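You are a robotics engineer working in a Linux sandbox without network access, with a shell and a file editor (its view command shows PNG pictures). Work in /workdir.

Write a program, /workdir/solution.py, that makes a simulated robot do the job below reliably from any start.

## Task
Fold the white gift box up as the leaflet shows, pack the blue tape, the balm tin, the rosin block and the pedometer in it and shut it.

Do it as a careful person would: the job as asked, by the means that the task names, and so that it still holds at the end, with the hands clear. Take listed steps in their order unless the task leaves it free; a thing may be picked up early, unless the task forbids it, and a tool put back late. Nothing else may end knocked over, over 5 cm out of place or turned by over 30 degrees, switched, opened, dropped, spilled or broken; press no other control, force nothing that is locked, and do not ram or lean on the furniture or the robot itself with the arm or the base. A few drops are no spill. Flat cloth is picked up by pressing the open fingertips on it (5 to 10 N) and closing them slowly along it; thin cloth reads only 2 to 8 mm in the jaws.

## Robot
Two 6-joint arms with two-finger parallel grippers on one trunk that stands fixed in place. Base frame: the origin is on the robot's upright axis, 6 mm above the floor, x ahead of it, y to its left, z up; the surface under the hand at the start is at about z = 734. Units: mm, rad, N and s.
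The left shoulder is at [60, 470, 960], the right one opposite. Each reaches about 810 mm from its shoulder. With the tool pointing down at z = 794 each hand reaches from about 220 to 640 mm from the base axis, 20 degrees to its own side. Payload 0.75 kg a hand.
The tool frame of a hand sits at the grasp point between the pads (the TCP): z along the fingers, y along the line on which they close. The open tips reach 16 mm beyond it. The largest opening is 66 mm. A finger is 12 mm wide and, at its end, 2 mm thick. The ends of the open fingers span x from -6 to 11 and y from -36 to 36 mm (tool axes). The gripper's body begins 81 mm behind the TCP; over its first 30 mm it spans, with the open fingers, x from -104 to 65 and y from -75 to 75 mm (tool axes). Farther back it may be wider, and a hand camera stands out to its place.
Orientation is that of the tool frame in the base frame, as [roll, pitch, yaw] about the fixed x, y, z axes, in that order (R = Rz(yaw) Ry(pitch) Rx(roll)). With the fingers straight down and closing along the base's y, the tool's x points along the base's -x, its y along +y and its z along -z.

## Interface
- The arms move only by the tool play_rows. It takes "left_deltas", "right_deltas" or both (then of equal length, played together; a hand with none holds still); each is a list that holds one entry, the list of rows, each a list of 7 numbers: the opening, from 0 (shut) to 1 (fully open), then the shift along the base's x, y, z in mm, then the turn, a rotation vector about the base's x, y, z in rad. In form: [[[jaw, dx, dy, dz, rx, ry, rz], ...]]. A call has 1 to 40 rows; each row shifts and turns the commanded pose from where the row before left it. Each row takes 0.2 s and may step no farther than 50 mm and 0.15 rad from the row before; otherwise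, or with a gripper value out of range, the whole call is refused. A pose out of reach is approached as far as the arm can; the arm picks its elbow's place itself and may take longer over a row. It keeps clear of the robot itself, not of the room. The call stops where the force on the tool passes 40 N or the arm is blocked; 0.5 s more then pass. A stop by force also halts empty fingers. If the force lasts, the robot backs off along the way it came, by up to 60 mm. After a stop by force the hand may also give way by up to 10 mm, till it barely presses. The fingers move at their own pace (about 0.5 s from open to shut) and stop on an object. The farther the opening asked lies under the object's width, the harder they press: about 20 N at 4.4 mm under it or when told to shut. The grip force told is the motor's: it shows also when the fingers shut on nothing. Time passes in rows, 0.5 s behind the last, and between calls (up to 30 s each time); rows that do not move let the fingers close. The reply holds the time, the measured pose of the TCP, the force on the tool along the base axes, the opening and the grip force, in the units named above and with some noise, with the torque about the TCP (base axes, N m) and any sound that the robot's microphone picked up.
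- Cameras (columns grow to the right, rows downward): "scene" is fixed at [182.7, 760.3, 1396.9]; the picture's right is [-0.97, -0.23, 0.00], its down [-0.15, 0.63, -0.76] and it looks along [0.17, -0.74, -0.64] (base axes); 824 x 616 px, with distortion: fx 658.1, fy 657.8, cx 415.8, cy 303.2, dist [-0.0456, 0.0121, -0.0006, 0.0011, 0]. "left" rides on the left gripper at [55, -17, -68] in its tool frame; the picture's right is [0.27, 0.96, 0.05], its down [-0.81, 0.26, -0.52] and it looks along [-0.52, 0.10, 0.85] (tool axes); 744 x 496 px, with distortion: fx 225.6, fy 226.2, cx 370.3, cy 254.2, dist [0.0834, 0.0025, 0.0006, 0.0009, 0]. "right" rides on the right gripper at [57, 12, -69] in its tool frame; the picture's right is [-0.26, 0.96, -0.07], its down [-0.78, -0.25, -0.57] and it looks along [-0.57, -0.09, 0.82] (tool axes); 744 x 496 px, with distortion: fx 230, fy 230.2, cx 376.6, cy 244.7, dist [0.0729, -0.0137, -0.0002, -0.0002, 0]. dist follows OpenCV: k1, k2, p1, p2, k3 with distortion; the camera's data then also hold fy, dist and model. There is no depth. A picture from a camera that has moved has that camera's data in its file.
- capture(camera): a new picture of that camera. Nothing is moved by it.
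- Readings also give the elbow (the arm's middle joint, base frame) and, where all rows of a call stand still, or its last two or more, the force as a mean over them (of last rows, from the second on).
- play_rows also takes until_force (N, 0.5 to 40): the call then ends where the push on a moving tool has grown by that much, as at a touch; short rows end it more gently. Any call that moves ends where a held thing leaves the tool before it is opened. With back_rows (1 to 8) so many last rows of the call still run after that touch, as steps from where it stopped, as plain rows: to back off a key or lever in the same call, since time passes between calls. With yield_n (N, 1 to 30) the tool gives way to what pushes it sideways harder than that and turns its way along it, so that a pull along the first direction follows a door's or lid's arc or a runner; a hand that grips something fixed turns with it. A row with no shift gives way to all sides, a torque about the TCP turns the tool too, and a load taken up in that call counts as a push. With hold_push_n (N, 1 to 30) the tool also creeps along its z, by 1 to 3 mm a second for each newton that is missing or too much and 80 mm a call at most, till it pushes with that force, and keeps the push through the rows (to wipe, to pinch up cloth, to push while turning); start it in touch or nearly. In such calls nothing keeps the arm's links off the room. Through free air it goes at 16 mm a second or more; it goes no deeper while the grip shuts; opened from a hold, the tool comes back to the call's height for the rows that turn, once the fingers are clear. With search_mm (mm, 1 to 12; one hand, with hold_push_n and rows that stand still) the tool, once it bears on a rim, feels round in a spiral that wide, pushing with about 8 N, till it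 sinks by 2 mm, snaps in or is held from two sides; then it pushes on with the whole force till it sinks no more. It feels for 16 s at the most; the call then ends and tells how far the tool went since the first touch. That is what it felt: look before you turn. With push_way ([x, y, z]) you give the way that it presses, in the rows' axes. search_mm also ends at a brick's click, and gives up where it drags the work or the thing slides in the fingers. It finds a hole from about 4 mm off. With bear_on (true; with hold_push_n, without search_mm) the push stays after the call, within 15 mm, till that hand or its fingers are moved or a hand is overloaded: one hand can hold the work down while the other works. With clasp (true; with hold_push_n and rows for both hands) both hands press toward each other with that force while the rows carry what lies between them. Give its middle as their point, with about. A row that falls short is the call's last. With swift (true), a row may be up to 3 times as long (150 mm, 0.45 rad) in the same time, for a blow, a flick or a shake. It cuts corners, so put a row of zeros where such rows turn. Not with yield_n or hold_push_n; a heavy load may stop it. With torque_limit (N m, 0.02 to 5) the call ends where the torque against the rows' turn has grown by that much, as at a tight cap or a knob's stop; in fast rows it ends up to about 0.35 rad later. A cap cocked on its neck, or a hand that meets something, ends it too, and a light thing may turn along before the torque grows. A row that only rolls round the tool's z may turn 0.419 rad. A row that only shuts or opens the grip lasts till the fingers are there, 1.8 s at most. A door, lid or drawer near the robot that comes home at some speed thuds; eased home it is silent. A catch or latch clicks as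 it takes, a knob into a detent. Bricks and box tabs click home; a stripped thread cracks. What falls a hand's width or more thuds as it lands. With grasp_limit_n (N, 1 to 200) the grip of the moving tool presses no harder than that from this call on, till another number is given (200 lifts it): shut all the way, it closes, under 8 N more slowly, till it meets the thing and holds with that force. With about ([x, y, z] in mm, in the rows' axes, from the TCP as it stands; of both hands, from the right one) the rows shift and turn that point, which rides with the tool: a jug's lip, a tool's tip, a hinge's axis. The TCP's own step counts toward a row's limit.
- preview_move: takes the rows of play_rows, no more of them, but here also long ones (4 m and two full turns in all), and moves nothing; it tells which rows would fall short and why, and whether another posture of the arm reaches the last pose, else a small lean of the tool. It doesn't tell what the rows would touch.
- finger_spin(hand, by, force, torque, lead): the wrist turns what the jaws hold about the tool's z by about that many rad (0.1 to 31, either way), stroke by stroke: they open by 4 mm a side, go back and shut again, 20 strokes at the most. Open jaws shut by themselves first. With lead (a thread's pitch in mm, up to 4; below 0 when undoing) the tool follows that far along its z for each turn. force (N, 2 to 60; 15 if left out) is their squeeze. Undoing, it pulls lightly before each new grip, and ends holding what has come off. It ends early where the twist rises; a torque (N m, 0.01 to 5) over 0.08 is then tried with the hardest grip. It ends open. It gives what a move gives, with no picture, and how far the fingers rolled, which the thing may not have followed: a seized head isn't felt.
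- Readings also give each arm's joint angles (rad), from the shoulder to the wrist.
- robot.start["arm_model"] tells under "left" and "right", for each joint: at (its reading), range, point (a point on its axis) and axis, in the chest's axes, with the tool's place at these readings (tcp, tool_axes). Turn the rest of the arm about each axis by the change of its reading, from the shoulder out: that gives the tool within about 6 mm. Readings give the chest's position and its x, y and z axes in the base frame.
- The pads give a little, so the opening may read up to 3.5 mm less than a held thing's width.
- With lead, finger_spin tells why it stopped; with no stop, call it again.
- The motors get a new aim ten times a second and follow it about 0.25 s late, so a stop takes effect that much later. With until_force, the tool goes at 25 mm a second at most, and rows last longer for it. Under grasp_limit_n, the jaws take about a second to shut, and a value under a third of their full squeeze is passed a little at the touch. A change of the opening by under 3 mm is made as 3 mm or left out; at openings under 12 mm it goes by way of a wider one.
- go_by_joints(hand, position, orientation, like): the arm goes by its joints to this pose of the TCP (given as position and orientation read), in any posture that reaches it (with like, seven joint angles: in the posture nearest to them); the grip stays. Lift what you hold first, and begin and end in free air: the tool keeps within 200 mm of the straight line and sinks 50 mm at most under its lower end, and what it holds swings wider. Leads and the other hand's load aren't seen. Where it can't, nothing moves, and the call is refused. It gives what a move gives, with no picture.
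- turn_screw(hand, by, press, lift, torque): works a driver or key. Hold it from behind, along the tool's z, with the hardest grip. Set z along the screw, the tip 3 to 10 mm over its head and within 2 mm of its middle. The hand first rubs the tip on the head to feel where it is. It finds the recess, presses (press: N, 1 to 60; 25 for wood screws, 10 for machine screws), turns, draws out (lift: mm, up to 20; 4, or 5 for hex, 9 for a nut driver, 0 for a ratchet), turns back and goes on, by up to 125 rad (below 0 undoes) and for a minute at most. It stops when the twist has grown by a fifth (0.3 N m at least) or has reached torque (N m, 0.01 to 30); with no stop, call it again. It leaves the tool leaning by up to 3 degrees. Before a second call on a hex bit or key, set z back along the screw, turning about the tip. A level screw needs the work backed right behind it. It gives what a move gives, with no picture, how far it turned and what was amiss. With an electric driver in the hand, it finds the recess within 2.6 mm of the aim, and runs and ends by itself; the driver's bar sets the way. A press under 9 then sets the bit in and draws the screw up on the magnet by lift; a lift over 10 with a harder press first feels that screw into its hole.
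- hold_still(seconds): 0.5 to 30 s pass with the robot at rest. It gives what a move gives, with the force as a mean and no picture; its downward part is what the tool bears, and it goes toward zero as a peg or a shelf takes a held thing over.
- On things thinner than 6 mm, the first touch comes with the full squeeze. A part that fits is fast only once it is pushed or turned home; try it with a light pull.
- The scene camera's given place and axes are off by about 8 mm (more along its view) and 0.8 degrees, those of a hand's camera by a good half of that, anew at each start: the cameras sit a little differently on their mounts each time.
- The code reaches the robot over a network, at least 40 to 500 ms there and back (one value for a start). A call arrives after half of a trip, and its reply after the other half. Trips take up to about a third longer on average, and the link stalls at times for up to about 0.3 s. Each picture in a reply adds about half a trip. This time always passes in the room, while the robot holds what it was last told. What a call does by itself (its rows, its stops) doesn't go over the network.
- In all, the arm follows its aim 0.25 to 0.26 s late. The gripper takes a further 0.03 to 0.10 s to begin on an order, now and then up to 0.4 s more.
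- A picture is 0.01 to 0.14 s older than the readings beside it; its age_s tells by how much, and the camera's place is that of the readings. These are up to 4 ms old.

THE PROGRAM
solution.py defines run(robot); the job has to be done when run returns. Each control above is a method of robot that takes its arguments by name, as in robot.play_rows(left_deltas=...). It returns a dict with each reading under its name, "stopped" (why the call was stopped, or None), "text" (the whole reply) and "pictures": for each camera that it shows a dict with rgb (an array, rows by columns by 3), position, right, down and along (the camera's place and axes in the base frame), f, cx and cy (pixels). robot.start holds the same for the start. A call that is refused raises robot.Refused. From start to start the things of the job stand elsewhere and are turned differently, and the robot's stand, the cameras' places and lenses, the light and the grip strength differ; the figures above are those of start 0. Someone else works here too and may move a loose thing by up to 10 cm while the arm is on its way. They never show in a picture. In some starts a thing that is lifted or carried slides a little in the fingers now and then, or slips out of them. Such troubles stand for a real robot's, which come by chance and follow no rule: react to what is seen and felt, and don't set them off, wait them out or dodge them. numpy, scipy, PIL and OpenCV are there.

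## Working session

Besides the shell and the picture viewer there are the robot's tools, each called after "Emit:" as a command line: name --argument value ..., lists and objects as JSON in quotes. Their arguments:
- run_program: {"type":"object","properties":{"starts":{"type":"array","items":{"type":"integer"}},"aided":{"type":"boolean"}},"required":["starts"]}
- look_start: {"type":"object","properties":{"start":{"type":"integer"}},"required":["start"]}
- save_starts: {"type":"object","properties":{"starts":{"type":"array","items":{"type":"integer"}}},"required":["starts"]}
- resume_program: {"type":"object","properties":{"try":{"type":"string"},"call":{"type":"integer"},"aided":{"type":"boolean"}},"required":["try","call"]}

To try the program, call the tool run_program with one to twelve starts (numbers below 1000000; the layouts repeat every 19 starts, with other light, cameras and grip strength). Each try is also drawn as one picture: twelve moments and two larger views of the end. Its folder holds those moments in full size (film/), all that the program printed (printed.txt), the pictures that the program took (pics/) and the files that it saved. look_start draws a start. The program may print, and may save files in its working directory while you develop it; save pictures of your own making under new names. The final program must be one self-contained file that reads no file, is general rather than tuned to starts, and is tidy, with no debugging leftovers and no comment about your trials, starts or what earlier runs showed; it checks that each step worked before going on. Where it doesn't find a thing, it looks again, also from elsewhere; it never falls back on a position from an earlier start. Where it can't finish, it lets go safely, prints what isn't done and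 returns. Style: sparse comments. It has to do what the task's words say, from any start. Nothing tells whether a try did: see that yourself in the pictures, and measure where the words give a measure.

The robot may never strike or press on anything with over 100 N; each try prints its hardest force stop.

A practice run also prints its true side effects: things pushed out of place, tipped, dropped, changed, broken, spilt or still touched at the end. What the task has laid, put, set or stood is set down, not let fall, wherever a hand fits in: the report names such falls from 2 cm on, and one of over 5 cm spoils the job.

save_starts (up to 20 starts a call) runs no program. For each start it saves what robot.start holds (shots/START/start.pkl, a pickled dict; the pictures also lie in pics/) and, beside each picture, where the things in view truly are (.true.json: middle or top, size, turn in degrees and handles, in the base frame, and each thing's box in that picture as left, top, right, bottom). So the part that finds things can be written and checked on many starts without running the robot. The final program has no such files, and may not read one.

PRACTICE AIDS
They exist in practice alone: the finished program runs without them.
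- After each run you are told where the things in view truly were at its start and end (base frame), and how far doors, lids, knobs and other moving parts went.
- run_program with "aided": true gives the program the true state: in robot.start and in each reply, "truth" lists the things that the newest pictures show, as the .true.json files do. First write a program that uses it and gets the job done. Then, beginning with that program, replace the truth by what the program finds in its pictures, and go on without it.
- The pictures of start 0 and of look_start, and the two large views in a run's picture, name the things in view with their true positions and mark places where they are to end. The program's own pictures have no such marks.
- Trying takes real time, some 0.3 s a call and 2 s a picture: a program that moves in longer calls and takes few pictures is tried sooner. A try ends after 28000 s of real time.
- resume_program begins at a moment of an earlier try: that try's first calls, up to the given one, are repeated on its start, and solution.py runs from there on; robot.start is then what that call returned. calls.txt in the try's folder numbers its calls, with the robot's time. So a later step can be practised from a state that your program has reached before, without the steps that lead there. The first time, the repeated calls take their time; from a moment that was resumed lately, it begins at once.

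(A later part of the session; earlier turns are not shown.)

Emit:
run_program --starts '[0,5,6,13,14,18]' --aided true

```text
start 0: the program ran to its end; ended at 2110 s after 785 calls; force stops 0; side effects: none; picture: runs/061_start0/film.png
truly, at the start (base frame, mm): white gift box middle [390.0, 57.0, 735.0], turned -14.0 degrees; blue tape middle [272.0, -260.0, 748.0], turned 16.0 degrees; white gift box inside top [391.0, 58.0, 737.0], turned -14.0 degrees; balm tin middle [288.0, -204.0, 748.0], turned -5.0 degrees; rosin block middle [359.0, -218.0, 748.0], turned 115.0 degrees; pedometer middle [374.0, -292.0, 747.0], turned 23.0 degrees; white gift box left front ear middle [261.0, -28.0, 735.0], turned to -0.0 degrees (shut 90.0, open 0.0); white gift box front wall middle [364.0, -51.0, 735.0], turned to -0.0 degrees (shut 90.0, open 0.0); white gift box left side middle [288.0, 81.0, 735.0], turned to 0.0 degrees (shut 90.0, open 0.0); white gift box wall top middle [358.0, -78.0, 735.0], turned to -0.0 degrees (shut 90.0, open 0.0); white gift box inner wall middle [352.0, -104.0, 735.0], turned to 0.0 degrees (shut 90.0, open 0.0); gift goods tray middle [313.0, -247.0, 739.0], turned -92.0 degrees; white gift box right front ear middle [467.0, -77.0, 735.0], turned to -0.0 degrees (shut 90.0, open 0.0); white gift box left back ear middle [314.0, 188.0, 735.0], turned to 0.0 degrees (shut 90.0, open 0.0); white gift box right side middle [493.0, 32.0, 735.0], turned to 0.0 degrees (shut 90.0, open 0.0); white gift box back wall middle [416.0, 164.0, 735.0], turned to -0.0 degrees (shut 90.0, open 0.0)
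truly, at the end (base frame, mm): white gift box middle [441.0, 15.0, 735.0], turned 20.0 degrees; blue tape middle [483.0, -3.0, 747.0], turned -84.0 degrees; white gift box inside top [440.0, 16.0, 737.0], turned 20.0 degrees; balm tin middle [394.0, 37.0, 747.0], turned 154.0 degrees; rosin block middle [461.0, 59.0, 747.0], turned -70.0 degrees; pedometer middle [418.0, -28.0, 746.0], turned -70.0 degrees; white gift box lid flap middle [385.0, 167.0, 916.0], turned to 73.4 degrees (shut 90.0, open 0.0); white gift box wall top middle [469.0, -64.0, 783.0], turned to 91.0 degrees (shut 90.0, open 0.0); white gift box left lid wing middle [320.0, 118.0, 836.0], turned to 87.8 degrees (shut 90.0, open 0.0); white gift box lid middle [387.0, 161.0, 827.0], turned to 56.7 degrees (shut 90.0, open 0.0); white gift box left front ear middle [420.0, -82.0, 759.0], turned to 89.6 degrees (shut 90.0, open 0.0); white gift box front wall middle [471.0, -67.0, 759.0], turned to 89.4 degrees (shut 90.0, open 0.0); white gift box inner wall middle [468.0, -60.0, 759.0], turned to 88.2 degrees (shut 90.0, open 0.0); white gift box right lid wing middle [466.0, 172.0, 836.0], turned to 87.2 degrees (shut 90.0, open 0.0); white gift box left side middle [364.0, -13.0, 759.0], turned to 89.6 degrees (shut 90.0, open 0.0); white gift box right side middle [517.0, 43.0, 759.0], turned to 89.7 degrees (shut 90.0, open 0.0)
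truly, parts that move: white gift box left front ear turns from 90 (shut) to 0 (open) degrees: -0 at the start, -42.5 to 147 on the way, 89.6 at the end; white gift box front wall turns from 90 (shut) to 0 (open) degrees: -0 at the start, -0 to 90.6 on the way, 89.4 at the end; white gift box left side turns from 90 (shut) to 0 (open) degrees: 0 at the start, 0 to 150.1 on the way, 89.6 at the end; white gift box wall top turns from 90 (shut) to 0 (open) degrees: -0 at the start, -0.1 to 98 on the way, 91 at the end; white gift box inner wall turns from 90 (shut) to 0 (open) degrees: 0 at the start, 0 to 108.9 on the way, 88.2 at the end; white gift box right front ear turns from 90 (shut) to 0 (open) degrees: -0 at the start, -26.3 to 146.9 on the way, 89.6 at the end; white gift box left back ear turns from 90 (shut) to 0 (open) degrees: 0 at the start, -42.5 to 149.1 on the way, 87.7 at the end; white gift box right side turns from 90 (shut) to 0 (open) degrees: 0 at the start, 0 to 145.6 on the way, 89.7 at the end
[382,80,11 c2.6] [382,80,11 c2.6] holds holds start start start fold fold fold fold strai holds tip roll [410,35,9 c1.6] pinch fold fold pinch tip raise [420,45,29 c0.7] pinch bend bend bend [401,19,28 c0.4] trans trans trans trans [431,19,19 c0.8] pinch closi bend(54.9) !#723 no room! closi closi FAIL #785 shut:1712 Failed('the lid would not stay shut')

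start 5: the program ran to its end; ended at 1827 s after 810 calls; force stops 0; side effects: gift tray was pushed out of place; picture: runs/061_start5/film.png
truly, at the start (base frame, mm): white gift box middle [344.0, 336.0, 750.0], turned -4.0 degrees; blue tape middle [385.0, -99.0, 763.0], turned 88.0 degrees; white gift box inside top [345.0, 337.0, 752.0], turned -4.0 degrees; balm tin middle [461.0, -76.0, 763.0], turned -35.0 degrees; rosin block middle [415.0, 11.0, 763.0], turned -3.0 degrees; pedometer middle [341.0, -38.0, 762.0], turned -78.0 degrees; gift goods tray middle [405.0, -39.0, 754.0], turned 40.0 degrees; white gift box front wall middle [338.0, 225.0, 750.0], turned to -0.0 degrees (shut 90.0, open 0.0); white gift box wall top middle [336.0, 198.0, 750.0], turned to -0.0 degrees (shut 90.0, open 0.0); white gift box inner wall middle [334.0, 171.0, 750.0], turned to 0.0 degrees (shut 90.0, open 0.0); white gift box right front ear middle [443.0, 217.0, 750.0], turned to -0.0 degrees (shut 90.0, open 0.0); white gift box left front ear middle [232.0, 230.0, 750.0], turned to -0.0 degrees (shut 90.0, open 0.0); white gift box right side middle [450.0, 329.0, 750.0], turned to 0.0 degrees (shut 90.0, open 0.0); white gift box left side middle [239.0, 342.0, 750.0], turned to 0.0 degrees (shut 90.0, open 0.0); white gift box back wall middle [351.0, 446.0, 750.0], turned to -0.0 degrees (shut 90.0, open 0.0); white gift box right back ear middle [457.0, 439.0, 750.0], turned to 0.0 degrees (shut 90.0, open 0.0)
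truly, at the end (base frame, mm): white gift box middle [414.0, 8.0, 750.0], turned 19.0 degrees; blue tape middle [458.0, -11.0, 762.0], turned 107.0 degrees; white gift box inside top [413.0, 10.0, 752.0], turned 19.0 degrees; balm tin middle [369.0, 29.0, 762.0], turned -16.0 degrees; rosin block middle [435.0, 53.0, 762.0], turned -71.0 degrees; pedometer middle [393.0, -34.0, 761.0], turned -72.0 degrees; white gift box lid flap middle [359.0, 169.0, 930.0], turned to 71.8 degrees (shut 90.0, open 0.0); white gift box left lid wing middle [294.0, 118.0, 850.0], turned to 87.3 degrees (shut 90.0, open 0.0); white gift box wall top middle [441.0, -71.0, 798.0], turned to 89.0 degrees (shut 90.0, open 0.0); white gift box lid middle [362.0, 159.0, 841.0], turned to 54.3 degrees (shut 90.0, open 0.0); white gift box left front ear middle [391.0, -88.0, 775.0], turned to 89.6 degrees (shut 90.0, open 0.0); white gift box right lid wing middle [441.0, 168.0, 850.0], turned to 87.8 degrees (shut 90.0, open 0.0); white gift box front wall middle [442.0, -74.0, 775.0], turned to 89.4 degrees (shut 90.0, open 0.0); white gift box inner wall middle [440.0, -67.0, 775.0], turned to 90.1 degrees (shut 90.0, open 0.0); white gift box left side middle [337.0, -18.0, 775.0], turned to 89.1 degrees (shut 90.0, open 0.0); white gift box right side middle [491.0, 35.0, 775.0], turned to 89.7 degrees (shut 90.0, open 0.0)
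truly, parts that move: white gift box front wall turns from 90 (shut) to 0 (open) degrees: -0 at the start, -0 to 90.5 on the way, 89.4 at the end; white gift box wall top turns from 90 (shut) to 0 (open) degrees: -0 at the start, -0.1 to 97.8 on the way, 89 at the end; white gift box inner wall turns from 90 (shut) to 0 (open) degrees: 0 at the start, 0 to 111.1 on the way, 90.1 at the end; white gift box right front ear turns from 90 (shut) to 0 (open) degrees: -0 at the start, -23.8 to 146.7 on the way, 89.6 at the end; white gift box left front ear turns from 90 (shut) to 0 (open) degrees: -0 at the start, -44.5 to 146.5 on the way, 89.6 at the end; white gift box right side turns from 90 (shut) to 0 (open) degrees: 0 at the start, 0 to 144.7 on the way, 89.7 at the end; white gift box left side turns from 90 (shut) to 0 (open) degrees: 0 at the start, 0 to 150.6 on the way, 89.1 at the end; white gift box back wall turns from 90 (shut) to 0 (open) degrees: -0 at the start, -4.9 to 90.6 on the way, 16.7 at the end
[382,80,14 c57.2] [382,80,11 c1.9] pinch holds(12.4) holds holds holds start start fold fold fold fold strai holds tip roll [410,45,12 c1.5] pinch fold fold pinch tip raise [420,35,20 c0.8] pinch bend bend bend [407,17,19 c0.2] trans trans trans trans [407,15,19 c0.5] closi bend(58.0) !#742 no room! bend(57.3) !#747 no room! closi closi FAIL #810 shut:1712 Failed('the lid would not stay shut')

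start 6: the program ran to its end; ended at 1384 s after 552 calls; force stops 4, the hardest at 48 N; side effects: none; picture: runs/061_start6/film.png
truly, at the start (base frame, mm): white gift box middle [305.0, 100.0, 736.0], turned -35.0 degrees; blue tape middle [375.0, -230.0, 748.0], turned -106.0 degrees; white gift box inside top [306.0, 101.0, 737.0], turned -35.0 degrees; balm tin middle [310.0, -219.0, 748.0], turned 64.0 degrees; rosin block middle [281.0, -302.0, 748.0], turned -12.0 degrees; pedometer middle [358.0, -314.0, 747.0], turned 123.0 degrees; white gift box right front ear middle [327.0, -53.0, 736.0], turned to -0.0 degrees (shut 90.0, open 0.0); white gift box front wall middle [241.0, 9.0, 736.0], turned to -0.0 degrees (shut 90.0, open 0.0); white gift box wall top middle [226.0, -13.0, 736.0], turned to -0.0 degrees (shut 90.0, open 0.0); white gift box inner wall middle [210.0, -35.0, 736.0], turned to 0.0 degrees (shut 90.0, open 0.0); white gift box right side middle [391.0, 39.0, 736.0], turned to 0.0 degrees (shut 90.0, open 0.0); white gift box left front ear middle [154.0, 69.0, 736.0], turned to -0.0 degrees (shut 90.0, open 0.0); white gift box left side middle [219.0, 161.0, 736.0], turned to 0.0 degrees (shut 90.0, open 0.0); white gift box right back ear middle [455.0, 129.0, 736.0], turned to 0.0 degrees (shut 90.0, open 0.0); white gift box back wall middle [369.0, 191.0, 736.0], turned to -0.0 degrees (shut 90.0, open 0.0); gift goods tray middle [335.0, -275.0, 739.0], turned 165.0 degrees
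truly, at the end (base frame, mm): white gift box middle [386.0, 54.0, 736.0], turned 11.0 degrees; blue tape middle [375.0, -230.0, 748.0], turned -106.0 degrees; white gift box inside top [386.0, 56.0, 737.0], turned 11.0 degrees; balm tin middle [310.0, -219.0, 748.0], turned 64.0 degrees; rosin block middle [281.0, -302.0, 748.0], turned -12.0 degrees; pedometer middle [358.0, -314.0, 747.0], turned 123.0 degrees; white gift box wall top middle [402.0, -28.0, 784.0], turned to 92.0 degrees (shut 90.0, open 0.0); white gift box front wall middle [403.0, -31.0, 760.0], turned to 89.4 degrees (shut 90.0, open 0.0); white gift box inner wall middle [401.0, -24.0, 760.0], turned to 87.2 degrees (shut 90.0, open 0.0); white gift box left side middle [306.0, 38.0, 760.0], turned to 89.6 degrees (shut 90.0, open 0.0); white gift box right side middle [466.0, 70.0, 760.0], turned to 89.8 degrees (shut 90.0, open 0.0); white gift box left back ear middle [316.0, 126.0, 760.0], turned to 88.6 degrees (shut 90.0, open 0.0); white gift box right back ear middle [424.0, 145.0, 760.0], turned to 92.9 degrees (shut 90.0, open 0.0); white gift box back wall middle [364.0, 163.0, 736.0], turned to 0.7 degrees (shut 90.0, open 0.0); white gift box lid middle [344.0, 266.0, 736.0], turned to -0.8 degrees (shut 90.0, open 0.0); white gift box left lid wing middle [249.0, 251.0, 736.0], turned to 0.1 degrees (shut 90.0, open 0.0)
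truly, parts that move: white gift box right front ear turns from 90 (shut) to 0 (open) degrees: -0 at the start, -27.9 to 145.8 on the way, 89.6 at the end; white gift box front wall turns from 90 (shut) to 0 (open) degrees: -0 at the start, -0 to 90.5 on the way, 89.4 at the end; white gift box wall top turns from 90 (shut) to 0 (open) degrees: -0 at the start, -0 to 98 on the way, 92 at the end; white gift box inner wall turns from 90 (shut) to 0 (open) degrees: 0 at the start, 0 to 111.4 on the way, 87.2 at the end; white gift box right side turns from 90 (shut) to 0 (open) degrees: 0 at the start, 0 to 146.5 on the way, 89.8 at the end; white gift box left front ear turns from 90 (shut) to 0 (open) degrees: -0 at the start, -46.2 to 148.8 on the way, 89.6 at the end; white gift box left side turns from 90 (shut) to 0 (open) degrees: 0 at the start, 0 to 151.1 on the way, 89.6 at the end; white gift box right back ear turns from 90 (shut) to 0 (open) degrees: 0 at the start, -27.9 to 159 on the way, 92.9 at the end
[362,80,17 c4.5] [362,80,17 c4.5] holds holds holds start start fold(1.9) fold fold fold strai tip roll [400,55,12 c1.8] pinch fold !#385 a move was cut short (stopped in row 11 (right hand): the force on the tool! fold !#401 a move was cut short (stopped in row 11 (right hand): the force on the tool! fold fold pinch tip tip tip !#520 a move was cut short (stopped in row 18 (right hand): the force on the tool! tip !#542 a move was cut short (stopped in row 18 (right hand): the force on the tool! FAIL #552 fold_back:1625>fold:1612 Failed('the back would not fold')

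start 13: the program ran to its end; ended at 1595 s after 630 calls; force stops 0; side effects: none; picture: runs/061_start13/film.png
truly, at the start (base frame, mm): white gift box middle [374.0, 42.0, 744.0], turned -40.0 degrees; blue tape middle [428.0, -214.0, 757.0], turned 57.0 degrees; white gift box inside top [375.0, 43.0, 746.0], turned -40.0 degrees; balm tin middle [511.0, -215.0, 757.0], turned 97.0 degrees; rosin block middle [507.0, -334.0, 757.0], turned 21.0 degrees; pedometer middle [428.0, -292.0, 756.0], turned -141.0 degrees; white gift box left side middle [293.0, 109.0, 744.0], turned to 0.0 degrees (shut 90.0, open 0.0); white gift box front wall middle [303.0, -44.0, 744.0], turned to -0.0 degrees (shut 90.0, open 0.0); gift goods tray middle [471.0, -269.0, 748.0], turned 171.0 degrees; white gift box right side middle [455.0, -26.0, 744.0], turned to 0.0 degrees (shut 90.0, open 0.0); white gift box wall top middle [286.0, -65.0, 744.0], turned to -0.0 degrees (shut 90.0, open 0.0); white gift box back wall middle [445.0, 127.0, 744.0], turned to -0.0 degrees (shut 90.0, open 0.0); white gift box left front ear middle [221.0, 23.0, 744.0], turned to -0.0 degrees (shut 90.0, open 0.0); white gift box inner wall middle [269.0, -85.0, 744.0], turned to 0.0 degrees (shut 90.0, open 0.0); white gift box right front ear middle [383.0, -112.0, 744.0], turned to -0.0 degrees (shut 90.0, open 0.0); white gift box left back ear middle [363.0, 194.0, 744.0], turned to 0.0 degrees (shut 90.0, open 0.0)
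truly, at the end (base frame, mm): white gift box middle [382.0, 26.0, 744.0], turned 22.0 degrees; blue tape middle [428.0, -214.0, 757.0], turned 57.0 degrees; white gift box inside top [381.0, 27.0, 746.0], turned 22.0 degrees; balm tin middle [511.0, -215.0, 757.0], turned 97.0 degrees; rosin block middle [403.0, 73.0, 756.0], turned 112.0 degrees; pedometer middle [428.0, -292.0, 756.0], turned -141.0 degrees; white gift box lid flap middle [289.0, 258.0, 885.0], turned to 72.8 degrees (shut 90.0, open 0.0); white gift box left lid wing middle [242.0, 169.0, 833.0], turned to 89.1 degrees (shut 90.0, open 0.0); white gift box lid middle [310.0, 206.0, 816.0], turned to 12.2 degrees (shut 90.0, open 0.0); white gift box right lid wing middle [386.0, 226.0, 833.0], turned to 88.3 degrees (shut 90.0, open 0.0); gift goods tray middle [472.0, -269.0, 748.0], turned 171.0 degrees; white gift box left back ear middle [300.0, 84.0, 768.0], turned to 87.5 degrees (shut 90.0, open 0.0); white gift box back wall middle [342.0, 126.0, 755.0], turned to 26.2 degrees (shut 90.0, open 0.0); white gift box right back ear middle [403.0, 121.0, 768.0], turned to 94.5 degrees (shut 90.0, open 0.0); white gift box wall top middle [413.0, -52.0, 792.0], turned to 92.7 degrees (shut 90.0, open 0.0); white gift box left side middle [306.0, -4.0, 769.0], turned to 90.0 degrees (shut 90.0, open 0.0)
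truly, parts that move: white gift box left side turns from 90 (shut) to 0 (open) degrees: 0 at the start, 0 to 148.3 on the way, 90 at the end; white gift box front wall turns from 90 (shut) to 0 (open) degrees: -0 at the start, -0 to 90.5 on the way, 89.4 at the end; white gift box right side turns from 90 (shut) to 0 (open) degrees: 0 at the start, 0 to 144.2 on the way, 89.8 at the end; white gift box wall top turns from 90 (shut) to 0 (open) degrees: -0 at the start, -0.1 to 97.8 on the way, 92.7 at the end; white gift box back wall turns from 90 (shut) to 0 (open) degrees: -0 at the start, -1.8 to 90.5 on the way, 26.2 at the end; white gift box left front ear turns from 90 (shut) to 0 (open) degrees: -0 at the start, -35.1 to 146.1 on the way, 89.6 at the end; white gift box inner wall turns from 90 (shut) to 0 (open) degrees: 0 at the start, 0 to 111 on the way, 86.4 at the end; white gift box right front ear turns from 90 (shut) to 0 (open) degrees: -0 at the start, -22.5 to 143.2 on the way, 89.6 at the end
[382,80,11 c2.0] [382,80,11 c2.0] holds holds holds holds start start fold fold fold fold strai strai tip roll [410,45,12 c1.6] pinch fold fold tip raise [390,45,23 c1.3] pinch bend bend bend [378,26,22 c0.2] trans FAIL #630 pack:1695>check_goods:1680>find_goods:1135 Failed('the rosin block was not found')

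start 14: the program ran to its end; ended at 434 s after 220 calls; force stops 0; side effects: none; picture: runs/061_start14/film.png
truly, at the start (base frame, mm): white gift box middle [406.0, 88.0, 733.0], turned 27.0 degrees; blue tape middle [366.0, -247.0, 746.0], turned -18.0 degrees; white gift box inside top [406.0, 89.0, 735.0], turned 27.0 degrees; balm tin middle [431.0, -277.0, 746.0], turned 97.0 degrees; rosin block middle [359.0, -170.0, 746.0], turned 177.0 degrees; pedometer middle [447.0, -179.0, 745.0], turned 75.0 degrees; gift goods tray middle [404.0, -224.0, 737.0], turned 1.0 degrees; white gift box left side middle [312.0, 40.0, 733.0], turned to 0.0 degrees (shut 90.0, open 0.0); white gift box left back ear middle [263.0, 139.0, 733.0], turned to 0.0 degrees (shut 90.0, open 0.0); white gift box back wall middle [357.0, 187.0, 733.0], turned to -0.0 degrees (shut 90.0, open 0.0); white gift box left front ear middle [363.0, -60.0, 733.0], turned to -0.0 degrees (shut 90.0, open 0.0); white gift box left lid wing middle [222.0, 241.0, 733.0], turned to 0.0 degrees (shut 90.0, open 0.0); white gift box inner wall middle [481.0, -60.0, 733.0], turned to 0.0 degrees (shut 90.0, open 0.0); white gift box front wall middle [456.0, -11.0, 733.0], turned to -0.0 degrees (shut 90.0, open 0.0); white gift box wall top middle [469.0, -36.0, 733.0], turned to -0.0 degrees (shut 90.0, open 0.0); white gift box lid middle [309.0, 281.0, 733.0], turned to 0.0 degrees (shut 90.0, open 0.0)
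truly, at the end (base frame, mm): white gift box middle [392.0, 87.0, 733.0], turned 13.0 degrees; white gift box inside top [392.0, 89.0, 735.0], turned 13.0 degrees; rosin block middle [359.0, -170.0, 746.0], turned 177.0 degrees; pedometer middle [447.0, -179.0, 745.0], turned 75.0 degrees; white gift box front wall middle [416.0, -21.0, 733.0], turned to 0.5 degrees (shut 90.0, open 0.0); white gift box left front ear middle [314.0, -45.0, 737.0], turned to 0.0 degrees (shut 90.0, open 0.0); white gift box wall top middle [422.0, -47.0, 734.0], turned to -0.0 degrees (shut 90.0, open 0.0); white gift box inner wall middle [428.0, -74.0, 734.0], turned to 0.0 degrees (shut 90.0, open 0.0); white gift box left side middle [289.0, 65.0, 737.0], turned to 7.7 degrees (shut 90.0, open 0.0); white gift box right front ear middle [519.0, 1.0, 734.0], turned to 0.3 degrees (shut 90.0, open 0.0); white gift box right side middle [495.0, 110.0, 733.0], turned to 0.5 degrees (shut 90.0, open 0.0); white gift box back wall middle [368.0, 196.0, 733.0], turned to -0.0 degrees (shut 90.0, open 0.0); white gift box lid middle [345.0, 299.0, 733.0], turned to 0.0 degrees (shut 90.0, open 0.0); white gift box left back ear middle [265.0, 172.0, 737.0], turned to 0.3 degrees (shut 90.0, open 0.0); white gift box left lid wing middle [251.0, 281.0, 734.0], turned to 1.3 degrees (shut 90.0, open 0.0); gift goods tray middle [404.0, -224.0, 737.0], turned 1.0 degrees
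truly, parts that move: white gift box left side turns from 90 (shut) to 0 (open) degrees: 0 at the start, 0 to 28.1 on the way, 7.7 at the end; white gift box left back ear turns from 90 (shut) to 0 (open) degrees: 0 at the start, 0 to 0.3 on the way, 0.3 at the end; white gift box back wall turns from 90 (shut) to 0 (open) degrees: -0 at the start, -0 to 8.4 on the way, -0 at the end; white gift box left front ear turns from 90 (shut) to 0 (open) degrees: -0 at the start, -0 to -0 on the way, 0 at the end; white gift box left lid wing turns from 90 (shut) to 0 (open) degrees: 0 at the start, 0 to 1.3 on the way, 1.3 at the end; white gift box inner wall turns from 90 (shut) to 0 (open) degrees: 0 at the start, 0 to 0 on the way, 0 at the end; white gift box front wall turns from 90 (shut) to 0 (open) degrees: -0 at the start, -0 to 3.6 on the way, 0.5 at the end; white gift box wall top turns from 90 (shut) to 0 (open) degrees: -0 at the start, -0 to 0.1 on the way, -0 at the end
[382,90,8 c3.0] [382,90,8 c2.8] holds holds holds start start(9.0) !#204 no room! start(9.0) !#208 no room! start(9.0) !#212 no room! start(9.0) !#216 no room! FAIL #220 fold_front:1620>fold:1612 Failed('the right side would not fold')

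start 18: the program ran to its end; ended at 334 s after 146 calls; force stops 0; side effects: none; picture: runs/061_start18/film.png
truly, at the start (base frame, mm): white gift box middle [476.0, 126.0, 746.0], turned -3.0 degrees; blue tape middle [497.0, -283.0, 758.0], turned -49.0 degrees; white gift box inside top [476.0, 128.0, 747.0], turned -3.0 degrees; balm tin middle [439.0, -265.0, 758.0], turned -167.0 degrees; rosin block middle [499.0, -138.0, 758.0], turned -109.0 degrees; pedometer middle [578.0, -207.0, 757.0], turned -117.0 degrees; white gift box left side middle [370.0, 132.0, 746.0], turned to 0.0 degrees (shut 90.0, open 0.0); white gift box left front ear middle [364.0, 20.0, 746.0], turned to -0.0 degrees (shut 90.0, open 0.0); white gift box front wall middle [470.0, 16.0, 746.0], turned to -0.0 degrees (shut 90.0, open 0.0); white gift box left back ear middle [376.0, 242.0, 746.0], turned to 0.0 degrees (shut 90.0, open 0.0); white gift box wall top middle [468.0, -12.0, 746.0], turned to -0.0 degrees (shut 90.0, open 0.0); white gift box inner wall middle [467.0, -38.0, 746.0], turned to 0.0 degrees (shut 90.0, open 0.0); white gift box back wall middle [482.0, 237.0, 746.0], turned to -0.0 degrees (shut 90.0, open 0.0); white gift box right side middle [581.0, 121.0, 746.0], turned to 0.0 degrees (shut 90.0, open 0.0); white gift box right front ear middle [575.0, 8.0, 746.0], turned to -0.0 degrees (shut 90.0, open 0.0); white gift box left lid wing middle [392.0, 351.0, 746.0], turned to 0.0 degrees (shut 90.0, open 0.0)
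truly, at the end (base frame, mm): white gift box middle [417.0, 95.0, 746.0], turned 6.0 degrees; blue tape middle [497.0, -283.0, 758.0], turned -49.0 degrees; white gift box inside top [416.0, 97.0, 747.0], turned 6.0 degrees; balm tin middle [439.0, -265.0, 758.0], turned -167.0 degrees; rosin block middle [499.0, -138.0, 758.0], turned -109.0 degrees; pedometer middle [578.0, -207.0, 757.0], turned -117.0 degrees; white gift box front wall middle [428.0, -15.0, 746.0], turned to 0.0 degrees (shut 90.0, open 0.0); white gift box wall top middle [431.0, -42.0, 746.0], turned to -0.0 degrees (shut 90.0, open 0.0); white gift box inner wall middle [434.0, -69.0, 746.0], turned to 0.0 degrees (shut 90.0, open 0.0); white gift box left front ear middle [324.0, -28.0, 746.0], turned to 0.0 degrees (shut 90.0, open 0.0); white gift box left side middle [312.0, 84.0, 746.0], turned to 0.0 degrees (shut 90.0, open 0.0); white gift box right front ear middle [534.0, -6.0, 746.0], turned to 0.0 degrees (shut 90.0, open 0.0); white gift box right side middle [522.0, 106.0, 746.0], turned to 0.0 degrees (shut 90.0, open 0.0); white gift box back wall middle [405.0, 205.0, 746.0], turned to -0.0 degrees (shut 90.0, open 0.0); white gift box lid middle [394.0, 310.0, 746.0], turned to 0.0 degrees (shut 90.0, open 0.0); white gift box left back ear middle [300.0, 193.0, 746.0], turned to 0.0 degrees (shut 90.0, open 0.0)
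truly, parts that move: white gift box left side turns from 90 (shut) to 0 (open) degrees: 0 at the start, 0 to 0 on the way, 0 at the end; white gift box left front ear turns from 90 (shut) to 0 (open) degrees: -0 at the start, -0 to -0 on the way, 0 at the end; white gift box front wall turns from 90 (shut) to 0 (open) degrees: -0 at the start, -0 to -0 on the way, 0 at the end; white gift box left back ear turns from 90 (shut) to 0 (open) degrees: 0 at the start, 0 to 0 on the way, 0 at the end; white gift box wall top turns from 90 (shut) to 0 (open) degrees: -0 at the start, -0.1 to -0 on the way, -0 at the end; white gift box inner wall turns from 90 (shut) to 0 (open) degrees: 0 at the start, 0 to 0.1 on the way, 0 at the end; white gift box back wall turns from 90 (shut) to 0 (open) degrees: -0 at the start, -0 to -0 on the way, -0 at the end; white gift box right side turns from 90 (shut) to 0 (open) degrees: 0 at the start, 0 to 0 on the way, 0 at the end
[402,90,8 c5.6] [402,90,8 c4.4] holds start(10.4) !#130 no room! start(10.4) !#134 no room! start(10.4) !#138 no room! start(10.4) !#142 no room! FAIL #146 fold_front:1620>fold:1612 Failed('the left side would not fold')
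```

```bash
cd /workdir && ls && wc -l src/*.py
```

```text
dev
old
pics
runs
shots
solution.py
src
start0
tmp
   99 src/00_head.py
  256 src/10_arm.py
  121 src/20_view.py
  114 src/30_box.py
   65 src/40_survey.py
   87 src/42_table.py
   50 src/43_goods.py
  156 src/45_room.py
  187 src/50_eyes.py
  331 src/60_folds.py
  268 src/70_job.py
 1734 total
```

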